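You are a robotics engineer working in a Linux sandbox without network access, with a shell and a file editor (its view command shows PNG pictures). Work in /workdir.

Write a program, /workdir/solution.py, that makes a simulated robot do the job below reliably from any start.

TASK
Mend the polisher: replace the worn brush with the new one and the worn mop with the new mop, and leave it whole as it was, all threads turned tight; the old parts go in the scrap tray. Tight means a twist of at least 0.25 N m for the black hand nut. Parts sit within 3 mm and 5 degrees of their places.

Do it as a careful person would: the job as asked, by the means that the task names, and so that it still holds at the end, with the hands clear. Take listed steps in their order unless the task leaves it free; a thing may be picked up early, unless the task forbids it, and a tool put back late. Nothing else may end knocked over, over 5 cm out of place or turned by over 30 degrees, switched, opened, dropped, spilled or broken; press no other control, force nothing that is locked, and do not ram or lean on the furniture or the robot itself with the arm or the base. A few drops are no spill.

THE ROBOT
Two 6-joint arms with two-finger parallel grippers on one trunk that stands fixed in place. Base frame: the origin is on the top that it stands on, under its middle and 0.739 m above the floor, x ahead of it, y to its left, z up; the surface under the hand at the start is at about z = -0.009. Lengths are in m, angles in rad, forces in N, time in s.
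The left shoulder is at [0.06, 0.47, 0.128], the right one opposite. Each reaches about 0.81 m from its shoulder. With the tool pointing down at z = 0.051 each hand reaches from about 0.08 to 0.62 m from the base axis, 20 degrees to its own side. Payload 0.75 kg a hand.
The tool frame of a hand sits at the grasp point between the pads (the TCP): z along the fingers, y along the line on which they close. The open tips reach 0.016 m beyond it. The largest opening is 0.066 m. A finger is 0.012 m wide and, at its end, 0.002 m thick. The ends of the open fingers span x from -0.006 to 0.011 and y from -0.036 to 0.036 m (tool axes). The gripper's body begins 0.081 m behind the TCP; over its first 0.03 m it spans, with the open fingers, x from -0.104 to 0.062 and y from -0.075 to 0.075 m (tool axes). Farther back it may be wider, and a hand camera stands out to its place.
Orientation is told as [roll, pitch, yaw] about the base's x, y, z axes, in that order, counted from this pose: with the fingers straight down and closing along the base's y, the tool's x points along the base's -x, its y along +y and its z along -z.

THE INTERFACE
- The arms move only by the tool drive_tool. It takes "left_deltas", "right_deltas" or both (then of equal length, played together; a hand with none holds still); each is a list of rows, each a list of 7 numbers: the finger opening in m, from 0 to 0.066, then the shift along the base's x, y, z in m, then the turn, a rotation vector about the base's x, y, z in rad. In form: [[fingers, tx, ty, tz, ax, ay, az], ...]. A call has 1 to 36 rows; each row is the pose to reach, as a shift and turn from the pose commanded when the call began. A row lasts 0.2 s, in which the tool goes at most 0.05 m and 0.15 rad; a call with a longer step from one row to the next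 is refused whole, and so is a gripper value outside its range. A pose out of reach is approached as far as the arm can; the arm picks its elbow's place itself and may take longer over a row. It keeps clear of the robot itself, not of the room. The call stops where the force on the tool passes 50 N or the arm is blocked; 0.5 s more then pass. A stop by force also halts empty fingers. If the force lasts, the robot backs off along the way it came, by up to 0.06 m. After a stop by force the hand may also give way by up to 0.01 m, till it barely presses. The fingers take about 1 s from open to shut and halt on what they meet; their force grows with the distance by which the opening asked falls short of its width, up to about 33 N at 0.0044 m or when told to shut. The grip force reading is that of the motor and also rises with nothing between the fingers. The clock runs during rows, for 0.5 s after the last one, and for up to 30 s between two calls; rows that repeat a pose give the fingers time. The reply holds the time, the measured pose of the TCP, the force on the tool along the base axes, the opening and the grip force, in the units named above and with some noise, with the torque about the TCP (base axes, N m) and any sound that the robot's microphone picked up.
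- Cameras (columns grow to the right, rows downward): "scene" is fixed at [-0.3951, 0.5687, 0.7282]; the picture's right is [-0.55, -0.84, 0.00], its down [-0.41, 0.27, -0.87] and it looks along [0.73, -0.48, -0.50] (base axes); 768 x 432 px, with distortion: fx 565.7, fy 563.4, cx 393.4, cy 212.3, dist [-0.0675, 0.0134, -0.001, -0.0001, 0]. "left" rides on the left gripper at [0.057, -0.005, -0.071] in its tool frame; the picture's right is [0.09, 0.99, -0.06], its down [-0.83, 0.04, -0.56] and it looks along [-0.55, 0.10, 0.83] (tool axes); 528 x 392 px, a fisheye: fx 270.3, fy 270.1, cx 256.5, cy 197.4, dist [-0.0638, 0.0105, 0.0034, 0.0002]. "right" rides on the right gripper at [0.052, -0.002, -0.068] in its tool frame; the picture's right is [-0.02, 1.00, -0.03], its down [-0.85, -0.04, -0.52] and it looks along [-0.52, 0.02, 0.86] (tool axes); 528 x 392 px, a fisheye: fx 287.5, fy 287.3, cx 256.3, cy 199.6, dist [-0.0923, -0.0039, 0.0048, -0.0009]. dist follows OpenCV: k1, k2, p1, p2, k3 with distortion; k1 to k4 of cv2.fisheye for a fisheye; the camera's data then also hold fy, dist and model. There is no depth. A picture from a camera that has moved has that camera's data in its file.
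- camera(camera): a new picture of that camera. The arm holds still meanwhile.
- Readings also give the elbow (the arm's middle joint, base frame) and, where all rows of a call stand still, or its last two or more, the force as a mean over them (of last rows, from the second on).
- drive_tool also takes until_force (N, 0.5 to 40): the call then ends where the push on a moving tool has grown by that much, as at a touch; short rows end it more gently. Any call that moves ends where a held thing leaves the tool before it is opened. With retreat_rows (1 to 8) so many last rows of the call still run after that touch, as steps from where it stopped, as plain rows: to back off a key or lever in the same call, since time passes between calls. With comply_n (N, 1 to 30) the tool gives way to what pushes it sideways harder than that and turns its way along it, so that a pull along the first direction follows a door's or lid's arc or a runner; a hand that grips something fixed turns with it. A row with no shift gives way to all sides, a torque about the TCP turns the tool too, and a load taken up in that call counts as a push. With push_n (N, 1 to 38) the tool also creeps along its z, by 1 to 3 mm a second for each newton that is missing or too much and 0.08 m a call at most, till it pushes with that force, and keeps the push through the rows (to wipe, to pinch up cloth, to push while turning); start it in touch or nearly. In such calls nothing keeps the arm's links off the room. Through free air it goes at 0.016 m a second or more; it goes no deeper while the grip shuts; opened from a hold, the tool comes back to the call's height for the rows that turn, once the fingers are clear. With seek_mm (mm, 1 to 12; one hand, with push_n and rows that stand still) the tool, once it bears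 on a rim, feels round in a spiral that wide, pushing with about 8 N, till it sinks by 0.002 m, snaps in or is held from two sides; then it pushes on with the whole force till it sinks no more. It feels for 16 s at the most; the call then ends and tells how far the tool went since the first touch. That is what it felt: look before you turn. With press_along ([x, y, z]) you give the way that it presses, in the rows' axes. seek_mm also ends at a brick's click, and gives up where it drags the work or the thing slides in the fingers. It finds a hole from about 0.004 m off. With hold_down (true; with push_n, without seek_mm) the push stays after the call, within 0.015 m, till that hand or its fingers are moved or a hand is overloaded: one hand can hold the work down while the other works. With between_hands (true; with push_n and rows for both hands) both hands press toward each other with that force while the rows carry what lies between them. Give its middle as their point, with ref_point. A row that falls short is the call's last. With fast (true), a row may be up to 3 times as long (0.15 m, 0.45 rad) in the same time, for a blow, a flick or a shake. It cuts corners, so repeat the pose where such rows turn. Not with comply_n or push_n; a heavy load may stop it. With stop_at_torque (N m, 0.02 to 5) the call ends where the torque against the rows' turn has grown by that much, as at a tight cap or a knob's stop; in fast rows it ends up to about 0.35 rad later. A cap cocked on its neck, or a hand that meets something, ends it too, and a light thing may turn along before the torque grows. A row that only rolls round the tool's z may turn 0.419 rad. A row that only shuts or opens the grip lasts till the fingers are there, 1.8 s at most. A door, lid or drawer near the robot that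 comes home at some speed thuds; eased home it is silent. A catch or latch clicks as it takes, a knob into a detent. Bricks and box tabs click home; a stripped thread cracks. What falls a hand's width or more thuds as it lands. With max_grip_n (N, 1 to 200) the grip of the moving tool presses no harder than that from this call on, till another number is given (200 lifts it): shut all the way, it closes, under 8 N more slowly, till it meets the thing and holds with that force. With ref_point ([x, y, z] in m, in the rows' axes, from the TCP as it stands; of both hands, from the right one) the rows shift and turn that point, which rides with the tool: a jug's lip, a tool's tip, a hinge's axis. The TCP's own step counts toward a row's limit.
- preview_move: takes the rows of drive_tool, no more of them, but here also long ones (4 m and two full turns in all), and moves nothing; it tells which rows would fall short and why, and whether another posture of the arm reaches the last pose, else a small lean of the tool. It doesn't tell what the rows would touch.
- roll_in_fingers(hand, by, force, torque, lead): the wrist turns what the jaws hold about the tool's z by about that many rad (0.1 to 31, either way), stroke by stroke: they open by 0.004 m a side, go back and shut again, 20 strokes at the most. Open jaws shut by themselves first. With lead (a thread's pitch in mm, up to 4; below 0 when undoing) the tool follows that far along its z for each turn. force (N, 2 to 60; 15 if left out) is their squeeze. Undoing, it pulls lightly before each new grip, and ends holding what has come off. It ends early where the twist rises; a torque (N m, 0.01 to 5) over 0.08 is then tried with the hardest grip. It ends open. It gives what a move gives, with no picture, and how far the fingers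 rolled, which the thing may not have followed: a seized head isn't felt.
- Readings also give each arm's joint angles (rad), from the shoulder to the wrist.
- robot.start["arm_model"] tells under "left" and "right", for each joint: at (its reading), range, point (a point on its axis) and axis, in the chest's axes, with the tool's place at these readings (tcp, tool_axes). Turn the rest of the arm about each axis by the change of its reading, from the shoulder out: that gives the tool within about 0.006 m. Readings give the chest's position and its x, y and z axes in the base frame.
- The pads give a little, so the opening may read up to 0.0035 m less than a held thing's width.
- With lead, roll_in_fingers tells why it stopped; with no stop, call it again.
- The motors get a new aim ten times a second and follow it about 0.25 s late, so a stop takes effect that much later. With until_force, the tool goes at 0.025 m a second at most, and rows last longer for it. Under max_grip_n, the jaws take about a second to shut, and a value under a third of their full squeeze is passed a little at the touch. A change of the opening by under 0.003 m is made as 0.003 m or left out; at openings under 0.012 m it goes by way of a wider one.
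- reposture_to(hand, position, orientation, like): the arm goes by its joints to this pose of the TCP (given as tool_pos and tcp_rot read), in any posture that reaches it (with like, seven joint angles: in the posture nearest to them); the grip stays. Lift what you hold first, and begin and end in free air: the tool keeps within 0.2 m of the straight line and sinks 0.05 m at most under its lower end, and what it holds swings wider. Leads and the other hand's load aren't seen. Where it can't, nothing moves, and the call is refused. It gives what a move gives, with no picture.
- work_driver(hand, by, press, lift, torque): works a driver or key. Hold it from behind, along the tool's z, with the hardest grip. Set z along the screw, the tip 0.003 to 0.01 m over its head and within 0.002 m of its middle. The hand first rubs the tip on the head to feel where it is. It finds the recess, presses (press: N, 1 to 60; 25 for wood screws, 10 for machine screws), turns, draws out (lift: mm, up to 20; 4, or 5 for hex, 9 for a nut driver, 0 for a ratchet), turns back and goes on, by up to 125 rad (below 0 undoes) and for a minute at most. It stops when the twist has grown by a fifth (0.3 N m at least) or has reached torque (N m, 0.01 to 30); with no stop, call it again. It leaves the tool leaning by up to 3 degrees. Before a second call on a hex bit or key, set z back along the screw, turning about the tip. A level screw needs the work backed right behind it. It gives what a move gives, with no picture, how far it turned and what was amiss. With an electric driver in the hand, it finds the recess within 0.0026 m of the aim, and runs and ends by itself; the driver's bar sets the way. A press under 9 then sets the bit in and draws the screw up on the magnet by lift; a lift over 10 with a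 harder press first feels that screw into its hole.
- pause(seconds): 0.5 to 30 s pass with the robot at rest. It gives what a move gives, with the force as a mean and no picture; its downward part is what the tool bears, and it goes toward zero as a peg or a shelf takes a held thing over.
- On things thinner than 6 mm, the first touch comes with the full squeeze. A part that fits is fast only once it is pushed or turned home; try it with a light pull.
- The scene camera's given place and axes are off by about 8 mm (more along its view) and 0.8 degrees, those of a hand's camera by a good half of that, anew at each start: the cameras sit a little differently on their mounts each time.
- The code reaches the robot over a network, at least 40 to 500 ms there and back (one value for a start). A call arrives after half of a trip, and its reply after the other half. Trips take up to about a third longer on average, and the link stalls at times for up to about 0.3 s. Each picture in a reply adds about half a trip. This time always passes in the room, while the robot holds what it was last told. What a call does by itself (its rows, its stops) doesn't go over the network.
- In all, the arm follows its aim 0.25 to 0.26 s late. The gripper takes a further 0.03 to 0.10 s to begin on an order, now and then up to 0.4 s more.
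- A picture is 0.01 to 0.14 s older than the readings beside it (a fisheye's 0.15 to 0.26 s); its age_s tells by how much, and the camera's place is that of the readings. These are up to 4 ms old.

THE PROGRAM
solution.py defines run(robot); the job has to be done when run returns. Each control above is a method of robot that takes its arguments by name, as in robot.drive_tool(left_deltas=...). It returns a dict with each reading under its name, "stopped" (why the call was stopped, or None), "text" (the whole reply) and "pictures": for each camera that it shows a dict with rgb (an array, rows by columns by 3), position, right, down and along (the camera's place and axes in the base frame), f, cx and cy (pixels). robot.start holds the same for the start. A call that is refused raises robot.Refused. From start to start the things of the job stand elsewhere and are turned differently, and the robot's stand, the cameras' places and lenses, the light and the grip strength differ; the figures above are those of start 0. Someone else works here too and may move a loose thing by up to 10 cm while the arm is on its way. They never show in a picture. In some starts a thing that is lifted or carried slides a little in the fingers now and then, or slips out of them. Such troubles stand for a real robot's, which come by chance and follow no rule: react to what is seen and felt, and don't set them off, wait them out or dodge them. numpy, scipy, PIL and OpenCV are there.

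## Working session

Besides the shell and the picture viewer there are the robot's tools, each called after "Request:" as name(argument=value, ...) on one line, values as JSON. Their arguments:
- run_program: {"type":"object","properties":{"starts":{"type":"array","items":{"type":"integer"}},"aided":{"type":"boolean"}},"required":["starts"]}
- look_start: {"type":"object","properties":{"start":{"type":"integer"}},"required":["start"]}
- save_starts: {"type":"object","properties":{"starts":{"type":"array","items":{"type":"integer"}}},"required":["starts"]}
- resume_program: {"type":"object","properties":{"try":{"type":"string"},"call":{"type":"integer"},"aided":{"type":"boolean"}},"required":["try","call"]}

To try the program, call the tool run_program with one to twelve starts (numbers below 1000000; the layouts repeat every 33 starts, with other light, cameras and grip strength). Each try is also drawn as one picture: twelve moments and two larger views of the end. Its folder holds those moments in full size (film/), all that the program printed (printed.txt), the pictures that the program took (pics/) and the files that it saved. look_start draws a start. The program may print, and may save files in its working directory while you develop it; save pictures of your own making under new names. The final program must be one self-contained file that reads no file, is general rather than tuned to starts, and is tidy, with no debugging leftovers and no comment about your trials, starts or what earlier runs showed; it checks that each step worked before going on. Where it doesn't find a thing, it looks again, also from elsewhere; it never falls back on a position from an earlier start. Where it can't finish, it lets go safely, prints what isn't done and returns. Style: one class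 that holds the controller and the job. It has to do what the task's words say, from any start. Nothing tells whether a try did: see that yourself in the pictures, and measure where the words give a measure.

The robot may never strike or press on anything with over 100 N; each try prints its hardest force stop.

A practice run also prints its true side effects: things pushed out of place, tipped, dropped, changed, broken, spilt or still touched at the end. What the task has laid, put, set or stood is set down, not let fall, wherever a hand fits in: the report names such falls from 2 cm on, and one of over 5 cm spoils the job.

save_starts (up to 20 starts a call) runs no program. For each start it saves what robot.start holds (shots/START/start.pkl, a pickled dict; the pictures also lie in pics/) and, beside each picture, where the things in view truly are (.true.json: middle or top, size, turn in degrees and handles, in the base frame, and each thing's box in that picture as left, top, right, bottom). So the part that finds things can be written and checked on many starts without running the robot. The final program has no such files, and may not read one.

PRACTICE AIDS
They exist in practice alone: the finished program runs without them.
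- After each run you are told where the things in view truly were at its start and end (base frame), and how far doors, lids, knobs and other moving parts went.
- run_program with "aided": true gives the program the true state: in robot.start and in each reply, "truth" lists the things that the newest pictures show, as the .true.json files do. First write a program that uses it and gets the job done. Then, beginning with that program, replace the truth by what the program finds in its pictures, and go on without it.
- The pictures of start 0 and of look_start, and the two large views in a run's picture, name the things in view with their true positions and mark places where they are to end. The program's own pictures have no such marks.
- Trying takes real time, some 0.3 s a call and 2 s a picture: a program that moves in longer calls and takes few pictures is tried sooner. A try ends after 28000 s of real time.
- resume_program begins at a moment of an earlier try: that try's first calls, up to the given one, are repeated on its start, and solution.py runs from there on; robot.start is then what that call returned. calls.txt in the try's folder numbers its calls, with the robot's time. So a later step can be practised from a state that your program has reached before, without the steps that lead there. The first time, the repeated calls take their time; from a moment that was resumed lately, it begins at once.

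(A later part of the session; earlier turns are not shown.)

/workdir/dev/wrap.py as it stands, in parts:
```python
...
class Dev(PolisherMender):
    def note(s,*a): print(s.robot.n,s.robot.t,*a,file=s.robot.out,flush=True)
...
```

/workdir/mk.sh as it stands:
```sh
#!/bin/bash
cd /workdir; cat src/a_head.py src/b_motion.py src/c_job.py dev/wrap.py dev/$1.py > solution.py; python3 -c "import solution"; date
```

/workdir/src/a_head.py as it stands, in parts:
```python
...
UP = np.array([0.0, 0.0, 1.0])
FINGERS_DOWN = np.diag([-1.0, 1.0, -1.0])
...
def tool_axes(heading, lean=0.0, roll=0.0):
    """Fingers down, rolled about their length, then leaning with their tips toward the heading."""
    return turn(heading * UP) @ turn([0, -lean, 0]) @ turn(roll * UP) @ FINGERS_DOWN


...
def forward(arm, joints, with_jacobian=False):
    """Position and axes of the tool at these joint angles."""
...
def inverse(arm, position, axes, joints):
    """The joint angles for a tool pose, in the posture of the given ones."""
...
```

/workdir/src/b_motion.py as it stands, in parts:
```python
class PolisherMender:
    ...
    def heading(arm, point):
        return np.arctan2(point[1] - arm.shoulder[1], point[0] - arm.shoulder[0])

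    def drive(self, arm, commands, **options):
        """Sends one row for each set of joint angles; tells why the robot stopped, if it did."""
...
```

```bash
cd /workdir && cat dev/x1.py; cat runs/007_start6/notes.txt | cut -c1-220; cat dev/vis0.py | head -60; cat tr.py; cat dev/mont.py
```

```text
def experiment(m):
    a=m.right
    m.line(m.left,np.array([.25,.42,.35]),tool_axes(-.25,.1))
    st=m.find_polisher(); m.note(a.offsets,a.camera.eye,m.robot.truth['black hand nut'])
    hd=m.heading(a,st); lean=0.0
    off=(st[5]-hd+np.pi/6)%(np.pi/3)-np.pi/6
    g=m.grip_pose(NUT,st,hd+off,lean)
    for i in range(5):
        m.line(a,g[0]+.03*UP,g[1]); m.show(a,'hover',(g[0]+.03*UP,g[1])); m.note(a.band*1e3,a.sag*1e3)
    m.look(a); m.set_fingers(a,.046)
    for i in range(3):
        m.line(a,*g,pace=.01); m.show(a,'down',g)
    m.look(a); m.check('at nut')
    h0=hd+off
    for k in range(4):
        m.set_fingers(a,0); m.show(a,'shut',None,'black hand nut')
        if k==0: m.look(a)
        hs=np.linspace(h0,hd+np.pi/3,21)[1:]
        for part in np.split(hs,4):
            P=[m.grip_pose(NUT,st,h,lean) for h in part]
            m.follow(a,m.joint_path(a,P),free=False); m.show(a,'turn',P[-1],'black hand nut')
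        m.set_fingers(a,.046); m.show(a,'open',P[-1],'black hand nut'); h0=hd-np.pi/3
        st[2]+=.0005
        P=[m.grip_pose(NUT,st,h,lean) for h in np.linspace(hd+np.pi/3,h0,19)[1:]]
        m.follow(a,m.joint_path(a,P)); m.show(a,'back',P[-1],'shoe polisher')
    m.look(a); m.check('x')
    for k in range(4):
        r=m.robot.roll_in_fingers(hand='right',by=-15.,lead=-1.5,force=25); m.read(a,r); m.note(r['text'][r['text'].find('chest axes'):]); m.show(a,'roll',None,'black hand nut'); m.look(a)
        if a.gap<.037: break
23 27.0 stack [ 0.3168 -0.0528  0.2069  0.0028 -0.0065  0.6351  0.971 ] [0.6017] [ 0.322 -0.09   0.21 ]
23 27.0 [ 0.     -0.0065  0.0006  0.0405 -0.0267 -0.0394] [ 0.049  -0.0047 -0.0714] {'name': 'black hand nut', 'centre': [0.317, -0.058, 0.195], 'size': [0.035, 0.033, 0.018], 'yaw': 66.0, 'tilt': 0, 'foot_top_z': [0.186
24 32.3 hover p [ 0.3174 -0.0451  0.2328] e [-1.9  6.  -0.4] [ 0.  -0.5 -0.2] F [ -8.8 -15.1  -9.2] T [ 0.23 -0.24 -0.01] gap 0.066
24 32.3 [1.6809 7.3363 6.6026 3.7657 5.493  0.69  ] [  2.5617 -10.6708  10.6784 -12.7744 -19.2105   5.008 ]
25 33.3 hover p [ 0.3204 -0.0481  0.2289] e [ 1.2  2.9 -4.3] [ 0.4 -0.  -0.3] F [11.8 18.   7.7] T [-0.31  0.09 -0.05] gap 0.066
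25 33.3 [1.6514 9.889  3.5549 2.436  0.84   3.3047] [  2.5912 -13.2236   7.6307 -14.1041  -8.8634   2.3933]
26 34.3 hover p [ 0.3194 -0.0514  0.2334] e [ 0.1 -0.4  0.2] [ 0.1 -0.1 -0.2] F [ 5.2  8.1 -0.7] T [ 0.28 -0.1   0.  ] gap 0.066
26 34.3 [1.5681 7.96   6.523  1.8766 3.1582 4.5425] [  2.6745 -11.2945   4.6625 -13.5448  -6.5452   1.1555]
27 35.3 hover p [ 0.3193 -0.0513  0.2318] e [ 0.1 -0.2 -1.4] [ 0.  -0.1 -0.2] F [ 8.  13.1  6.6] T [-0.23  0.26  0.  ] gap 0.066
27 35.3 [ 1.5056  9.8222 12.1188  2.2033  7.3361  5.8548] [  2.737   -9.4323  -0.9332 -13.2181  -2.3673  -0.1568]
28 36.3 hover p [ 0.3186 -0.0527  0.2337] e [-0.7 -1.7  0.5] [-0.3  0.1  0.2] F [ -5.8 -10.8  -8.2] T [ 0.27 -0.2   0.  ] gap 0.066
28 36.3 [ 1.3583 11.5091 14.1379  2.66    5.0839  3.9575] [  2.8843  -7.7454  -2.9523 -12.7614  -4.6195   1.7405]
31 39.2 down p [ 0.318  -0.0531  0.1981] e [-1.2 -2.  -5.1] [-0.   0.1 -0.3] F [ 9.3 17.2  5.2] T [-0.29  0.06 -0.01] gap 0.046
32 40.2 down p [ 0.3193 -0.0527  0.2023] e [ 0.  -1.6 -0.9] [-0.3 -0.1  0.1] F [ -8.2 -13.5  -6.4] T [ 0.35 -0.07  0.  ] gap 0.046
33 41.2 down p [ 0.3202 -0.0512  0.2041] e [ 0.9 -0.2  1. ] [-0.2 -0.2  0.1] F [ -8.5 -14.3  -6.6] T [ 0.25 -0.21  0.01] gap 0.046
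34 41.2 CHECKPOINT at nut
35 42.6 shut p [ 0.319  -0.0508  0.204 ] F [ -9.  -15.9  -1.3] T [ 0.51 -0.12  0.01] gap 0.0327 [0.317, -0.058, 0.195] [0.186, 0.205] 67.0 0
37 44.6 turn p [ 0.3185 -0.0502  0.2042] e [0.  0.1 1. ] [ 0.2  0.  -0.1] F [ -9.3 -14.1   0.8] T [-0.02 -0.89 -0.01] gap 0.0327 [0.317, -0.058, 0.195] [0.186, 0.205] 88.0 0
38 46.4 turn p [ 0.3174 -0.0496  0.204 ] e [-0.   0.3  0.8] [-0.1  0.2  0.4] F [ 8.  14.4  4.1] T [ 0.37 -1.07 -0.04] gap 0.0327 [0.317, -0.058, 0.196] [0.186, 0.205] 109.0 0
39 48.2 turn p [ 0.3164 -0.0495  0.204 ] e [0.  0.4 0.9] [-0.2  0.3 -0. ] F [ 0.6  2.3 -2.4] T [ 0.56 -0.83 -0.02] gap 0.0327 [0.317, -0.058, 0.196] [0.186, 0.205] 129.0 0
40 50.0 turn p [ 0.3156 -0.0499  0.2043] e [0.2 0.3 1.1] [-0.4  0.4 -0.2] F [4.1 5.1 0.8] T [ 0.78 -0.85 -0.05] gap 0.0326 [0.317, -0.058, 0.196] [0.186, 0.205] 149.0 0
41 51.0 open p [ 0.313  -0.0526  0.2042] e [-2.3 -2.4  1.1] [-1.1  1.2  0.3] F [-5.4 -7.5 -4.5] T [ 0.23 -0.25 -0.04] gap 0.0456 [0.317, -0.058, 0.196] [0.187, 0.205] 149.0 0
42 55.4 back p [ 0.3192 -0.0531  0.1965] e [-0.6 -0.2 -7.2] [-0.7  0.2  0.2] F [ 5.1  8.5 -1.1] T [ 0.28 -0.11  0.05] gap 0.0456 [0.317, -0.058, 0.1] [0.0, 0.2] -91.0 0
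43 56.6 shut p [ 0.3193 -0.053   0.1963] F [ 9.3 14.8  1.1] T [-0.23  0.02 -0.01] gap 0.0314 [0.317, -0.058, 0.196] [0.187, 0.205] 149.0 0
44 58.4 turn p [ 0.3199 -0.0522  0.1969] e [ 0.5 -0.8 -6.8] [-1.1  0.7 -0.2] F [-10.7 -17.7 -22.5] T [ 0.27 -0.49 -0.05] gap 0.0314 [0.318, -0.059, 0.196] [0.187, 0.205] 179.0 0
45 60.2 turn p [ 0.3199 -0.0515  0.1968] e [ 1.6 -1.2 -6.9] [-1.4  0.9 -0.3] F [ -9.1 -14.6 -20.2] T [ 0.01 -0.61 -0.05] gap 0.0314 [0.319, -0.059, 0.196] [0.187, 0.205] -151.0 0
46 62.0 turn p [ 0.3178 -0.0511  0.1965] e [ 0.9 -1.2 -7.1] [-1.5  1.  -0.5] F [  1.7   3.3 -13.3] T [ 0.13 -0.97  0.01] gap 0.0313 [0.318, -0.059, 0.196] [0.187, 0.205] -122.0 0
47 64.1 turn p [ 0.3164 -0.053   0.197 ] e [ 1.  -2.8 -6.7] [-2.1  1.3 -0.3] F [ -4.7  -7.1 -18.9] T [ 0.38 -1.01 -0.01] gap 0.0312 [0.318, -0.061, 0.197] [0.187, 0.206] -92.0 1
48 65.0 open p [ 0.3151 -0.0525  0.2012] e [-0.3 -2.3 -2.5] [-1.7  1.4  0.1] F [ 0.5  1.3 -6.1] T [ 0.26 -0.23 -0.03] gap 0.0462 [0.317, -0.061, 0.196] [0.187, 0.205] -92.0 0
49 69.6 back p [ 0.3202 -0.0544  0.2052] e [ 0.3 -1.5  1.1] [-0.2 -0.2 -0.1] F [ 9.6 14.7  3.9] T [-0.2   0.21  0.04] gap 0.0462 [0.317, -0.061, 0.1] [0.0, 0.2] -88.0 0
50 71.1 shut p [ 0.32   -0.0557  0.2057] F [5.6 7.9 0.7] T [ 0.06 -0.07 -0.06] gap 0.0336 [0.317, -0.061, 0.196] [0.187, 0.205] -91.0 0
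51 73.0 turn p [ 0.3195 -0.0536  0.2057] e [ 0.  -2.1  1.5] [-0.2  0.4 -0.3] F [ -8.2 -13.1  -1.6] T [-0.97 -0.27 -0.07] gap 0.0336 [0.317, -0.061, 0.196] [0.187, 0.206] -61.0 0
52 74.8 turn p [ 0.3188 -0.0519  0.2058] e [ 0.5 -1.6  1.6] [-0.4  0.6 -0.2] F [-13.3 -21.1  -5.5] T [ 0.03 -0.76 -0.05] gap 0.0336 [0.317, -0.06, 0.197] [0.187, 0.206] -31.0 0
53 76.6 turn p [ 0.3165 -0.0514  0.2058] e [-0.4 -1.6  1.6] [-0.3  0.8 -0.1] F [0.9 4.1 0.2] T [ 0.19 -0.66 -0.04] gap 0.0336 [0.317, -0.06, 0.197] [0.187, 0.206] -1.0 0
54 78.4 turn p [ 0.3144 -0.0517  0.2063] e [-1.  -1.5  2.1] [-0.7  1.  -0.3] F [ -9.  -13.8 -11.3] T [ 0.46 -0.85 -0.03] gap 0.0336 [0.317, -0.06, 0.197] [0.187, 0.206] 29.0 0
55 80.2 open p [ 0.3145 -0.0516  0.2062] e [-0.9 -1.4  2. ] [-0.6  1.  -0.3] F [-1.1 -1.2 -2. ] T [ 0.14 -0.12  0.02] gap 0.0456 [0.317, -0.06, 0.197] [0.187, 0.206] 29.0 0
56 84.6 back p [ 0.3191 -0.0535  0.2053] e [-0.7 -0.6  0.6] [0.2 0.1 0.1] F [ 7.3 12.3  2.3] T [ 0.08 -0.12  0.  ] gap 0.0456 [0.317, -0.06, 0.1] [0.0, 0.2] -88.0 0
57 85.8 shut p [ 0.3205 -0.0554  0.2052] F [10.9 16.1  5.1] T [-0.39  0.17 -0.01] gap 0.0321 [0.317, -0.06, 0.197] [0.187, 0.206] 34.0 0
58 87.6 turn p [ 0.3201 -0.0523  0.2059] e [ 0.7 -0.9  1.2] [-0.5  0.6 -0.3] F [-12.8 -21.5  -7.2] T [ 0.3  -0.41 -0.04] gap 0.0321 [0.317, -0.06, 0.197] [0.188, 0.206] 64.0 0
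59 89.5 turn p [ 0.319  -0.0504  0.2058] e [ 0.6 -0.1  1.1] [-0.9  0.8 -0.3] F [-13.6 -22.6  -7. ] T [ 0.29 -0.5  -0.06] gap 0.0321 [0.317, -0.059, 0.197] [0.188, 0.207] 94.0 0
60 91.3 turn p [ 0.3162 -0.0501  0.2055] e [-0.7 -0.3  0.8] [-0.7  0.8 -0.1] F [-1.8 -2.6  0.3] T [ 0.21 -0.83  0.  ] gap 0.0321 [0.317, -0.06, 0.197] [0.188, 0.206] 124.0 0
61 93.0 turn p [ 0.3139 -0.0505  0.2055] e [-1.4 -0.4  0.9] [-1.1  1.  -0.4] F [-3.6 -3.1  0.1] T [ 0.56 -0.83 -0.02] gap 0.0321 [0.317, -0.06, 0.197] [0.188, 0.206] 154.0 0
62 94.5 open p [ 0.3139 -0.0505  0.2055] e [-1.5 -0.3  0.9] [-1.1  1.  -0.4] F [-1.  -2.2 -0.7] T [ 0.13 -0.09 -0.02] gap 0.0461 [0.316, -0.06, 0.197] [0.188, 0.206] 154.0 0
63 99.0 back p [ 0.3193 -0.0519  0.2054] e [-0.5  1.1  0.2] [ 0.1 -0.1 -0.1] F [ 9.8 17.4  6.1] T [-0.35  0.11 -0.03] gap 0.0461 [0.316, -0.06, 0.1] [0.0, 0.2] -89.0 0
64 99.0 CHECKPOINT x
65 139.1 STOP the arm has no room for the strokes ['experiment', 'run', '<module>', '_run_code', '_run_module_as_main']
65 139.1 chest axes: [[1.0, 0.0, 0.0], [0.0, 1.0, 0.0], [0.0, 0.0, 1.0]]
fingers rolled: -3.718
strokes: 5
stopped: the arm has no room for the strokes
65 139.1 roll p [ 0.3144 -0.0557  0.1925] F [1.7 1.7 1.3] T [ 0.13 -0.1   0.02] gap 0.0391 [0.316, -0.06, 0.198] [0.189, 0.207] 7.0 0
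67 165.4 STOP the arm has no room for the strokes ['experiment', 'run', '<module>', '_run_code', '_run_module_as_main']
67 165.4 chest axes: [[1.0, 0.0, 0.0], [0.0, 1.0, 0.0], [0.0, 0.0, 1.0]]
fingers rolled: -0.052
strokes: 3
stopped: the arm has no room for the strokes
67 165.4 roll p [ 0.3138 -0.0563  0.1922] F [-2.9 -6.2 -0.5] T [ 0.24 -0.17  0.01] gap 0.0391 [0.316, -0.06, 0.198] [0.189, 0.207] 7.0 0
69 192.0 STOP the force on the tool changed by as much as was asked; the commanded pose is now the measured one ['experiment', 'run', '<module>', '_run_code', '_run_module_as_main']
69 192.0 chest axes: [[1.0, 0.0, 0.0], [0.0, 1.0, 0.0], [0.0, 0.0, 1.0]]
stopped: the force on the tool changed by as much as was asked; the commanded pose is now the measured one
fingers rolled: 0.0
strokes: 0
69 192.0 roll p [ 0.3113 -0.0562  0.2389] F [-6.5 -9.6 -7.9] T [ 0.26 -0.16 -0.01] gap 0.0659 [0.316, -0.06, 0.198] [0.189, 0.207] 7.0 0
71 196.1 STOP the jaws are shut, and hold nothing ['experiment', 'run', '<module>', '_run_code', '_run_module_as_main']
71 196.1 chest axes: [[1.0, 0.0, 0.0], [0.0, 1.0, 0.0], [0.0, 0.0, 1.0]]
fingers rolled: 0.0
strokes: 0
stopped: the jaws are shut, and hold nothing
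71 196.1 roll p [ 0.3112 -0.0555  0.2391] F [ 0.2 -0.6 -1.9] T [ 0.27 -0.2   0.08] gap 0.0 [0.316, -0.06, 0.198] [0.189, 0.207] 7.0 0
import sys; sys.path.insert(0,'/workdir/dev')
from ba import *
from types import SimpleNamespace as NS
def unit(v): return v/np.maximum(np.linalg.norm(v,axis=-1,keepdims=True),1e-12)
def mkview(c,toolRT=None,gap=.066):
    v=NS(lens=c,R=c['RT'][0],t=c['RT'][1],rgb=c['rgb'])
    v.tone=cv2.GaussianBlur(np.sqrt(c['rgb'].astype(np.float32)+4)*16,(0,0),.9)
    s=cv2.GaussianBlur(v.tone,(0,0),.8); gx=cv2.Sobel(s,-1,1,0)/8; gy=cv2.Sobel(s,-1,0,1)/8
    xx,yy,xy=(gx*gx).sum(2),(gy*gy).sum(2),(gx*gy).sum(2)
    v.field=np.dstack([xx-yy,2*xy])/(xx+yy+16)[...,None]
    v.free=np.ones(xx.shape,np.uint8)
    if toolRT is not None:
        for sg in (-1,1):
            P=np.array([[-.003,0,.0165],[.009,0,.0165],[.009,.003,.0165],[.019,.024,-.03],[.024,.04,-.045],[-.009,0,-.02],[-.014,0,-.06],[-.014,.04,-.06]])+[0,gap/2-.0005,0]
            cv2.fillConvexPoly(v.free,cv2.convexHull(proj(c,P*[1,sg,1],toolRT).astype(np.int32)),0)
    v.field*=v.free[...,None]
    return v
def project(v,P):
    return projc(v.lens,(P.reshape(-1,3)-v.t)@v.R).reshape(P.shape[:-1]+(2,))
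def sample(img,uv,mode=cv2.INTER_LINEAR):
    uv=uv.astype(np.float32); return cv2.remap(img,uv[...,0],uv[...,1],mode)
ANG=np.linspace(0,2*np.pi,48,endpoint=False)
def ring(r,z,lobe=0):
    q=r*(1+lobe*np.cos(6*ANG)); P=np.c_[q*np.cos(ANG),q*np.sin(ANG),np.full(48,z)]
    return P,unit(np.roll(P,-1,0)-np.roll(P,1,0))
def edges(shape,eye):
    P=[];T=[];ID=[]
    for i,(r,z0,z1,lobe) in enumerate(shape['tiers']):
        for k,z in enumerate((z0,z1)):
            p,t=ring(r,z,lobe); P.append(p);T.append(t); ID+=[f't{i}'+'bt'[k]]*48
        d=unit(p[:,:2]-eye[:2]); side=d[:,0]*eye[1]-d[:,1]*eye[0]
        if np.hypot(*eye[:2])>1.5*r:
            for j in (side.argmin(),side.argmax()):
                zs=np.linspace(z0,z1,6)[1:-1]; P.append(np.c_[np.tile(p[j,:2],(4,1)),zs]); T.append(np.tile([0,0,1.],(4,1))); ID+=[f't{i}s']*4
    for i,(r,z) in enumerate(shape['rings']):
        p,t=ring(r,z); P.append(p);T.append(t); ID+=[f'r{i}']*48
    P=np.concatenate(P);T=np.concatenate(T); ok=np.ones(len(P),bool); D=eye-P; dz=np.where(np.abs(D[:,2])<1e-6,1e-6,D[:,2])
    near=-(P[:,:2]*D[:,:2]).sum(1)/(D[:,:2]**2).sum(1)
    for r,z0,z1,lobe in shape['tiers']:
        a,b=(z0-.2-P[:,2])/dz,(z1-.2-P[:,2])/dz; lo,hi=np.maximum(np.minimum(a,b),0),np.maximum(a,b)
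        X=P+D*np.clip(near,lo,hi)[:,None]
        ok&=~((hi>lo)&(np.hypot(X[:,0],X[:,1])<r*(.99-lobe)))
    return P,T,ok,np.array(ID)
def frame(x): return rv([x[3],x[4],0])@rz(x[5]),x[6]*1e-3
def placed(shape,v,x):
    R,s=frame(x); P,T,ok,ID=edges(shape,R.T@(v.t-x[:3])/s); return P[ok],T[ok],ID[ok]
def normals(v,W,T):
    u=project(v,W); return u,unit(project(v,W+T*1e-4)-u)[...,::-1]*[1,-1]
def scores(shape,views,x,offs):
    tot=0;cnt=0
    for v in views:
        R,s=frame(x); P,T,_=placed(shape,v,x); P,T=P[::2],T[::2]; W=x[:3]+s*P@R.T; u,n=normals(v,W,T@R.T)
        f=sample(v.field,project(v,W[None]+offs[:,None])); tot=tot+f[...,0]@(n[:,0]**2-n[:,1]**2)+f[...,1]@(2*n[:,0]*n[:,1]); cnt+=len(P)
    return tot/cnt
def grid(*ax): return np.stack(np.meshgrid(*ax,indexing='ij'),-1).reshape(-1,len(ax))
def snap(v,u,n,w):
    s=np.arange(-w-1,w+1.01,.25); G=u[:,None]+n[:,None]*s[None,:,None]
    pr=sample(v.tone,G,cv2.INTER_CUBIC); g=np.linalg.norm(pr[:,4:]-pr[:,:-4],axis=2); s=s[2:-2]
    pk=np.zeros_like(g); pk[:,1:-1]=np.where((g[:,1:-1]>g[:,:-2])&(g[:,1:-1]>=g[:,2:]),g[:,1:-1],0)
    j=(np.sqrt(pk)/(1+(s/w)**2)).argmax(1); st=pk[np.arange(len(j)),j]
import json,sys,glob
def truth(s):
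    d={}
    for c in ('scene','left','right'):
        for t in json.load(open(f'shots/{s}/pics/000_{c}.true.json'))['things']:
            d.setdefault(t['name'],t)
    return d
if __name__=='__main__':
  for s in sys.argv[1:]:
    print('---',s)
    for n,t in sorted(truth(s).items()):
        print('  %-22s'%n,t.get('centre',t.get('top')),t['size'],t['yaw'],t.get('tilt'),t.get('foot_top_z'), {k:v for k,v in t.items() if k not in('name','centre','top','size','yaw','tilt','foot_top_z','box')} or '')
import sys,glob
from PIL import Image, ImageDraw
def mont(fs,out='m1.png',cols=3,scale=1.0):
    ims=[Image.open(f).convert('RGB') for f in fs]
    w,h=int(528*scale),int(392*scale)
    W=Image.new('RGB',(w*cols,h*((len(ims)+cols-1)//cols)))
    for i,(im,f) in enumerate(zip(ims,fs)):
        k=min(w/im.width,h/im.height); im=im.resize((int(im.width*k),int(im.height*k)),Image.LANCZOS)
        ImageDraw.Draw(im).text((3,3),'/'.join(f.split('/')[-3:]).replace('pics/',''),fill=(255,255,0))
        W.paste(im,((i%cols)*w,(i//cols)*h))
    W.save(out)
if __name__=='__main__':
    mont(sys.argv[3:],cols=int(sys.argv[1]),scale=float(sys.argv[2]))
```

View /workdir/start0/pics/000_scene.png

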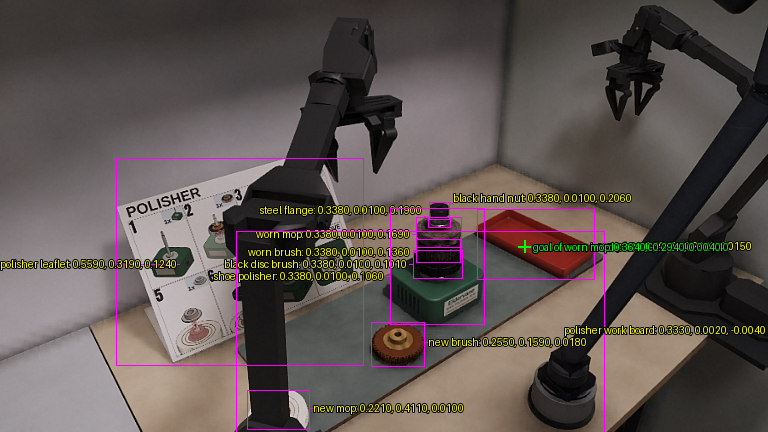

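```bash
cd /workdir && cat > dev/x2.py <<'EOF'
def experiment(m):
    rng=np.random.default_rng(1)
    for a,places in ((m.left,[(.25,.42,.35,.1),(.2,.35,.1,0),(.42,.3,.12,.3),(.25,.42,.35,.1)]),(m.right,[(.32,-.33,.12,0),(.14,-.2,.1,0),(.25,-.3,.33,0),(.33,-.08,.28,.2),(.35,0,.28,.5),(.3,-.3,.3,.1)])):
        p,R=forward(a,a.joints)
        a.command=inverse(a,p+.005*UP,FINGERS_DOWN,a.joints)
        def go(q,n=None,rest=0):
            n=n or int(np.abs(q-a.command).max()/.05)+1
            m.drive(a,[a.command+(q-a.command)*k/n for k in range(1,n+1)]+[q]*rest)
            m.data.append((a.side,a.command.copy(),a.joints.copy(),a.force,a.torque,n,rest))
        m.data=getattr(m,'data',[])
        go(a.command)
        for x,y,z,lean in places:
            p=np.array([x,y,z]); q0=inverse(a,p,tool_axes(m.heading(a,p),lean,rng.uniform(-1.2,1.2)),a.command)
            go(q0); go(q0)
            for k in range(3):
                s=rng.choice([-1,1],6)
                go(q0+s*.022); go(q0+s*.024); go(q0-s*.022); go(q0-s*.023)
            go(a.command,1,3)
    r=m.robot.reposture_to(hand='right',position=[.3,-.3,.25],orientation=[0,0,0]); m.note(r['text'])
EOF
./mk.sh x2
```

```text
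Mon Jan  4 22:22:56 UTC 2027
```

Request:
run_program(starts=[5,6,8])

```text
start 5: the program ran to its end; ended at 37 s after 36 calls; force stops 0; side effects: none; picture: runs/008_start5/film.png
truly, at the start (base frame, m): black disc brush middle [0.379, -0.05, 0.098], turned -101.0 degrees; new brush middle [0.356, 0.173, 0.021], turned 70.0 degrees; new mop middle [0.188, 0.229, 0.014], turned 71.0 degrees; steel flange middle [0.379, -0.05, 0.18], turned -101.0 degrees; black hand nut middle [0.379, -0.05, 0.195], turned -101.0 degrees; worn brush middle [0.379, -0.05, 0.13], turned -101.0 degrees; worn mop middle [0.379, -0.05, 0.16], turned -101.0 degrees; scrap top [0.374, -0.36, 0.009], turned 95.0 degrees; shoe polisher middle [0.379, -0.05, 0.102], turned -101.0 degrees; polisher work board middle [0.368, -0.039, 0.001], turned -85.0 degrees; scrap tray middle [0.374, -0.36, 0.018], turned 95.0 degrees
truly, at the end (base frame, m): black disc brush middle [0.379, -0.05, 0.098], turned -101.0 degrees; new brush middle [0.356, 0.173, 0.021], turned 70.0 degrees; new mop middle [0.188, 0.229, 0.014], turned 71.0 degrees; steel flange middle [0.379, -0.05, 0.18], turned -101.0 degrees; black hand nut middle [0.379, -0.05, 0.195], turned -101.0 degrees; worn brush middle [0.379, -0.05, 0.13], turned -101.0 degrees; worn mop middle [0.379, -0.05, 0.16], turned -101.0 degrees; scrap top [0.374, -0.36, 0.009], turned 95.0 degrees; polisher leaflet middle [0.599, 0.256, 0.129], turned -85.0 degrees; shoe polisher middle [0.379, -0.05, 0.102], turned -101.0 degrees; polisher work board middle [0.368, -0.039, 0.001], turned -85.0 degrees; scrap tray middle [0.374, -0.36, 0.018], turned 95.0 degrees
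Traceback (most recent call last):
  File "solution.py", line 527, in call
    rep=getattr(s.r,name)(**kw); s.n+=1; s.eat(rep)
Refused: row 1 steps farther than a row can; nothing moved

start 6: the program ran to its end; ended at 39 s after 36 calls; force stops 0; side effects: none; picture: runs/008_start6/film.png
truly, at the start (base frame, m): black disc brush middle [0.317, -0.058, 0.096], turned -91.0 degrees; new brush middle [0.27, 0.15, 0.016], turned 8.0 degrees; new mop middle [0.285, 0.412, 0.006], turned -17.0 degrees; steel flange middle [0.317, -0.058, 0.18], turned -91.0 degrees; black hand nut middle [0.317, -0.058, 0.195], turned 66.0 degrees; worn brush middle [0.317, -0.058, 0.129], turned -91.0 degrees; worn mop middle [0.317, -0.058, 0.16], turned -91.0 degrees; scrap top [0.316, -0.313, 0.004], turned 89.0 degrees; shoe polisher middle [0.317, -0.058, 0.1], turned -91.0 degrees; polisher work board middle [0.304, -0.038, -0.004], turned -90.0 degrees; scrap tray middle [0.316, -0.313, 0.015], turned 89.0 degrees; polisher leaflet middle [0.566, 0.221, 0.124], turned -91.0 degrees
truly, at the end (base frame, m): black disc brush middle [0.317, -0.058, 0.096], turned -91.0 degrees; new brush middle [0.27, 0.15, 0.016], turned 8.0 degrees; new mop middle [0.285, 0.412, 0.006], turned -17.0 degrees; steel flange middle [0.317, -0.058, 0.18], turned -91.0 degrees; black hand nut middle [0.317, -0.058, 0.195], turned 66.0 degrees; worn brush middle [0.317, -0.058, 0.129], turned -91.0 degrees; worn mop middle [0.317, -0.058, 0.16], turned -91.0 degrees; scrap top [0.316, -0.313, 0.004], turned 89.0 degrees; polisher leaflet middle [0.566, 0.221, 0.124], turned -91.0 degrees; shoe polisher middle [0.317, -0.058, 0.1], turned -91.0 degrees; polisher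 work board middle [0.304, -0.038, -0.004], turned -90.0 degrees; scrap tray middle [0.316, -0.313, 0.015], turned 89.0 degrees
Traceback (most recent call last):
  File "solution.py", line 527, in call
    rep=getattr(s.r,name)(**kw); s.n+=1; s.eat(rep)
Refused: row 1 steps farther than a row can; nothing moved

start 8: the program ran to its end; ended at 40 s after 36 calls; force stops 0; side effects: none; picture: runs/008_start8/film.png
truly, at the start (base frame, m): black disc brush middle [0.336, -0.002, 0.094], turned -88.0 degrees; new brush middle [0.298, 0.193, 0.018], turned -83.0 degrees; new mop middle [0.233, 0.454, 0.007], turned 10.0 degrees; steel flange middle [0.336, -0.002, 0.176], turned -88.0 degrees; black hand nut middle [0.336, -0.003, 0.19], turned -88.0 degrees; worn brush middle [0.336, -0.002, 0.126], turned -88.0 degrees; worn mop middle [0.336, -0.002, 0.156], turned -88.0 degrees; scrap top [0.329, -0.297, 0.006], turned 92.0 degrees; scrap tray middle [0.329, -0.297, 0.015], turned 92.0 degrees; shoe polisher middle [0.336, -0.003, 0.098], turned -88.0 degrees; polisher work board middle [0.326, -0.003, -0.003], turned -88.0 degrees; polisher leaflet middle [0.581, 0.325, 0.125], turned -87.0 degrees
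truly, at the end (base frame, m): black disc brush middle [0.336, -0.002, 0.094], turned -88.0 degrees; new brush middle [0.298, 0.193, 0.018], turned -83.0 degrees; new mop middle [0.233, 0.454, 0.007], turned 10.0 degrees; steel flange middle [0.336, -0.002, 0.176], turned -88.0 degrees; black hand nut middle [0.336, -0.003, 0.19], turned -88.0 degrees; worn brush middle [0.336, -0.002, 0.126], turned -88.0 degrees; worn mop middle [0.336, -0.002, 0.156], turned -88.0 degrees; scrap top [0.329, -0.297, 0.006], turned 92.0 degrees; polisher leaflet middle [0.581, 0.325, 0.125], turned -87.0 degrees; shoe polisher middle [0.336, -0.003, 0.098], turned -88.0 degrees; polisher work board middle [0.326, -0.003, -0.003], turned -88.0 degrees; scrap tray middle [0.329, -0.297, 0.015], turned 92.0 degrees
Traceback (most recent call last):
  File "solution.py", line 527, in call
    rep=getattr(s.r,name)(**kw); s.n+=1; s.eat(rep)
Refused: row 1 steps farther than a row can; nothing moved
```

```bash
cd /workdir && sed -i 's|max()/.05)+1|max()/.035)+1|' dev/x2.py && ./mk.sh x2
```

```text
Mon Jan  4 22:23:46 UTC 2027
```

Request:
run_program(starts=[5,6,8], aided=true)

```text
start 5: the program ran to its end; ended at 193 s after 154 calls; force stops 0; side effects: none; picture: runs/009_start5/film.png
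truly, at the start (base frame, m): black disc brush middle [0.379, -0.05, 0.098], turned -101.0 degrees; new brush middle [0.356, 0.173, 0.021], turned 70.0 degrees; new mop middle [0.188, 0.229, 0.014], turned 71.0 degrees; steel flange middle [0.379, -0.05, 0.18], turned -101.0 degrees; black hand nut middle [0.379, -0.05, 0.195], turned -101.0 degrees; worn brush middle [0.379, -0.05, 0.13], turned -101.0 degrees; worn mop middle [0.379, -0.05, 0.16], turned -101.0 degrees; scrap top [0.374, -0.36, 0.009], turned 95.0 degrees; shoe polisher middle [0.379, -0.05, 0.102], turned -101.0 degrees; polisher work board middle [0.368, -0.039, 0.001], turned -85.0 degrees; scrap tray middle [0.374, -0.36, 0.018], turned 95.0 degrees
truly, at the end (base frame, m): black disc brush middle [0.379, -0.05, 0.098], turned -101.0 degrees; new brush middle [0.356, 0.173, 0.021], turned 70.0 degrees; new mop middle [0.188, 0.229, 0.014], turned 71.0 degrees; steel flange middle [0.379, -0.05, 0.18], turned -101.0 degrees; black hand nut middle [0.379, -0.05, 0.195], turned -101.0 degrees; worn brush middle [0.379, -0.05, 0.13], turned -101.0 degrees; worn mop middle [0.379, -0.05, 0.16], turned -101.0 degrees; scrap top [0.374, -0.36, 0.009], turned 95.0 degrees; scrap tray middle [0.374, -0.36, 0.018], turned 95.0 degrees; shoe polisher middle [0.379, -0.05, 0.102], turned -101.0 degrees; polisher work board middle [0.368, -0.039, 0.001], turned -85.0 degrees

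start 6: the program ran to its end; ended at 75 s after 61 calls; force stops 0; side effects: none; picture: runs/009_start6/film.png
truly, at the start (base frame, m): black disc brush middle [0.317, -0.058, 0.096], turned -91.0 degrees; new brush middle [0.27, 0.15, 0.016], turned 8.0 degrees; new mop middle [0.285, 0.412, 0.006], turned -17.0 degrees; steel flange middle [0.317, -0.058, 0.18], turned -91.0 degrees; black hand nut middle [0.317, -0.058, 0.195], turned 66.0 degrees; worn brush middle [0.317, -0.058, 0.129], turned -91.0 degrees; worn mop middle [0.317, -0.058, 0.16], turned -91.0 degrees; scrap top [0.316, -0.313, 0.004], turned 89.0 degrees; shoe polisher middle [0.317, -0.058, 0.1], turned -91.0 degrees; polisher work board middle [0.304, -0.038, -0.004], turned -90.0 degrees; scrap tray middle [0.316, -0.313, 0.015], turned 89.0 degrees; polisher leaflet middle [0.566, 0.221, 0.124], turned -91.0 degrees
truly, at the end (base frame, m): black disc brush middle [0.317, -0.058, 0.096], turned -91.0 degrees; new brush middle [0.27, 0.15, 0.016], turned 8.0 degrees; new mop middle [0.285, 0.412, 0.006], turned -17.0 degrees; steel flange middle [0.317, -0.058, 0.18], turned -91.0 degrees; black hand nut middle [0.317, -0.058, 0.195], turned 66.0 degrees; worn brush middle [0.317, -0.058, 0.129], turned -91.0 degrees; worn mop middle [0.317, -0.058, 0.16], turned -91.0 degrees; scrap top [0.316, -0.313, 0.004], turned 89.0 degrees; shoe polisher middle [0.317, -0.058, 0.1], turned -91.0 degrees; polisher work board middle [0.304, -0.038, -0.004], turned -90.0 degrees; scrap tray middle [0.316, -0.313, 0.015], turned 89.0 degrees
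Traceback (most recent call last):
  File "solution.py", line 548, in run
    try: experiment(m)
         ~~~~~~~~~~^^^
  File "solution.py", line 557, in experiment
    a.command=inverse(a,p+.005*UP,FINGERS_DOWN,a.joints)
              ~~~~~~~^^^^^^^^^^^^^^^^^^^^^^^^^^^^^^^^^^^
  File "solution.py", line 110, in inverse
    raise RuntimeError(f"the {arm.side} hand can't reach {np.round(position, 3)}")
RuntimeError: the right hand can't reach [ 0.264 -0.116  0.36 ]

start 8: the program ran to its end; ended at 194 s after 153 calls; force stops 0; side effects: none; picture: runs/009_start8/film.png
truly, at the start (base frame, m): black disc brush middle [0.336, -0.002, 0.094], turned -88.0 degrees; new brush middle [0.298, 0.193, 0.018], turned -83.0 degrees; new mop middle [0.233, 0.454, 0.007], turned 10.0 degrees; steel flange middle [0.336, -0.002, 0.176], turned -88.0 degrees; black hand nut middle [0.336, -0.003, 0.19], turned -88.0 degrees; worn brush middle [0.336, -0.002, 0.126], turned -88.0 degrees; worn mop middle [0.336, -0.002, 0.156], turned -88.0 degrees; scrap top [0.329, -0.297, 0.006], turned 92.0 degrees; scrap tray middle [0.329, -0.297, 0.015], turned 92.0 degrees; shoe polisher middle [0.336, -0.003, 0.098], turned -88.0 degrees; polisher work board middle [0.326, -0.003, -0.003], turned -88.0 degrees; polisher leaflet middle [0.581, 0.325, 0.125], turned -87.0 degrees
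truly, at the end (base frame, m): black disc brush middle [0.336, -0.002, 0.094], turned -88.0 degrees; new brush middle [0.298, 0.193, 0.018], turned -83.0 degrees; new mop middle [0.233, 0.454, 0.007], turned 10.0 degrees; steel flange middle [0.336, -0.002, 0.176], turned -88.0 degrees; black hand nut middle [0.336, -0.003, 0.19], turned -88.0 degrees; worn brush middle [0.336, -0.002, 0.126], turned -88.0 degrees; worn mop middle [0.336, -0.002, 0.156], turned -88.0 degrees; scrap top [0.329, -0.297, 0.006], turned 92.0 degrees; scrap tray middle [0.329, -0.297, 0.015], turned 92.0 degrees; shoe polisher middle [0.336, -0.003, 0.098], turned -88.0 degrees; polisher work board middle [0.326, -0.003, -0.003], turned -88.0 degrees; polisher leaflet middle [0.581, 0.325, 0.125], turned -87.0 degrees
```

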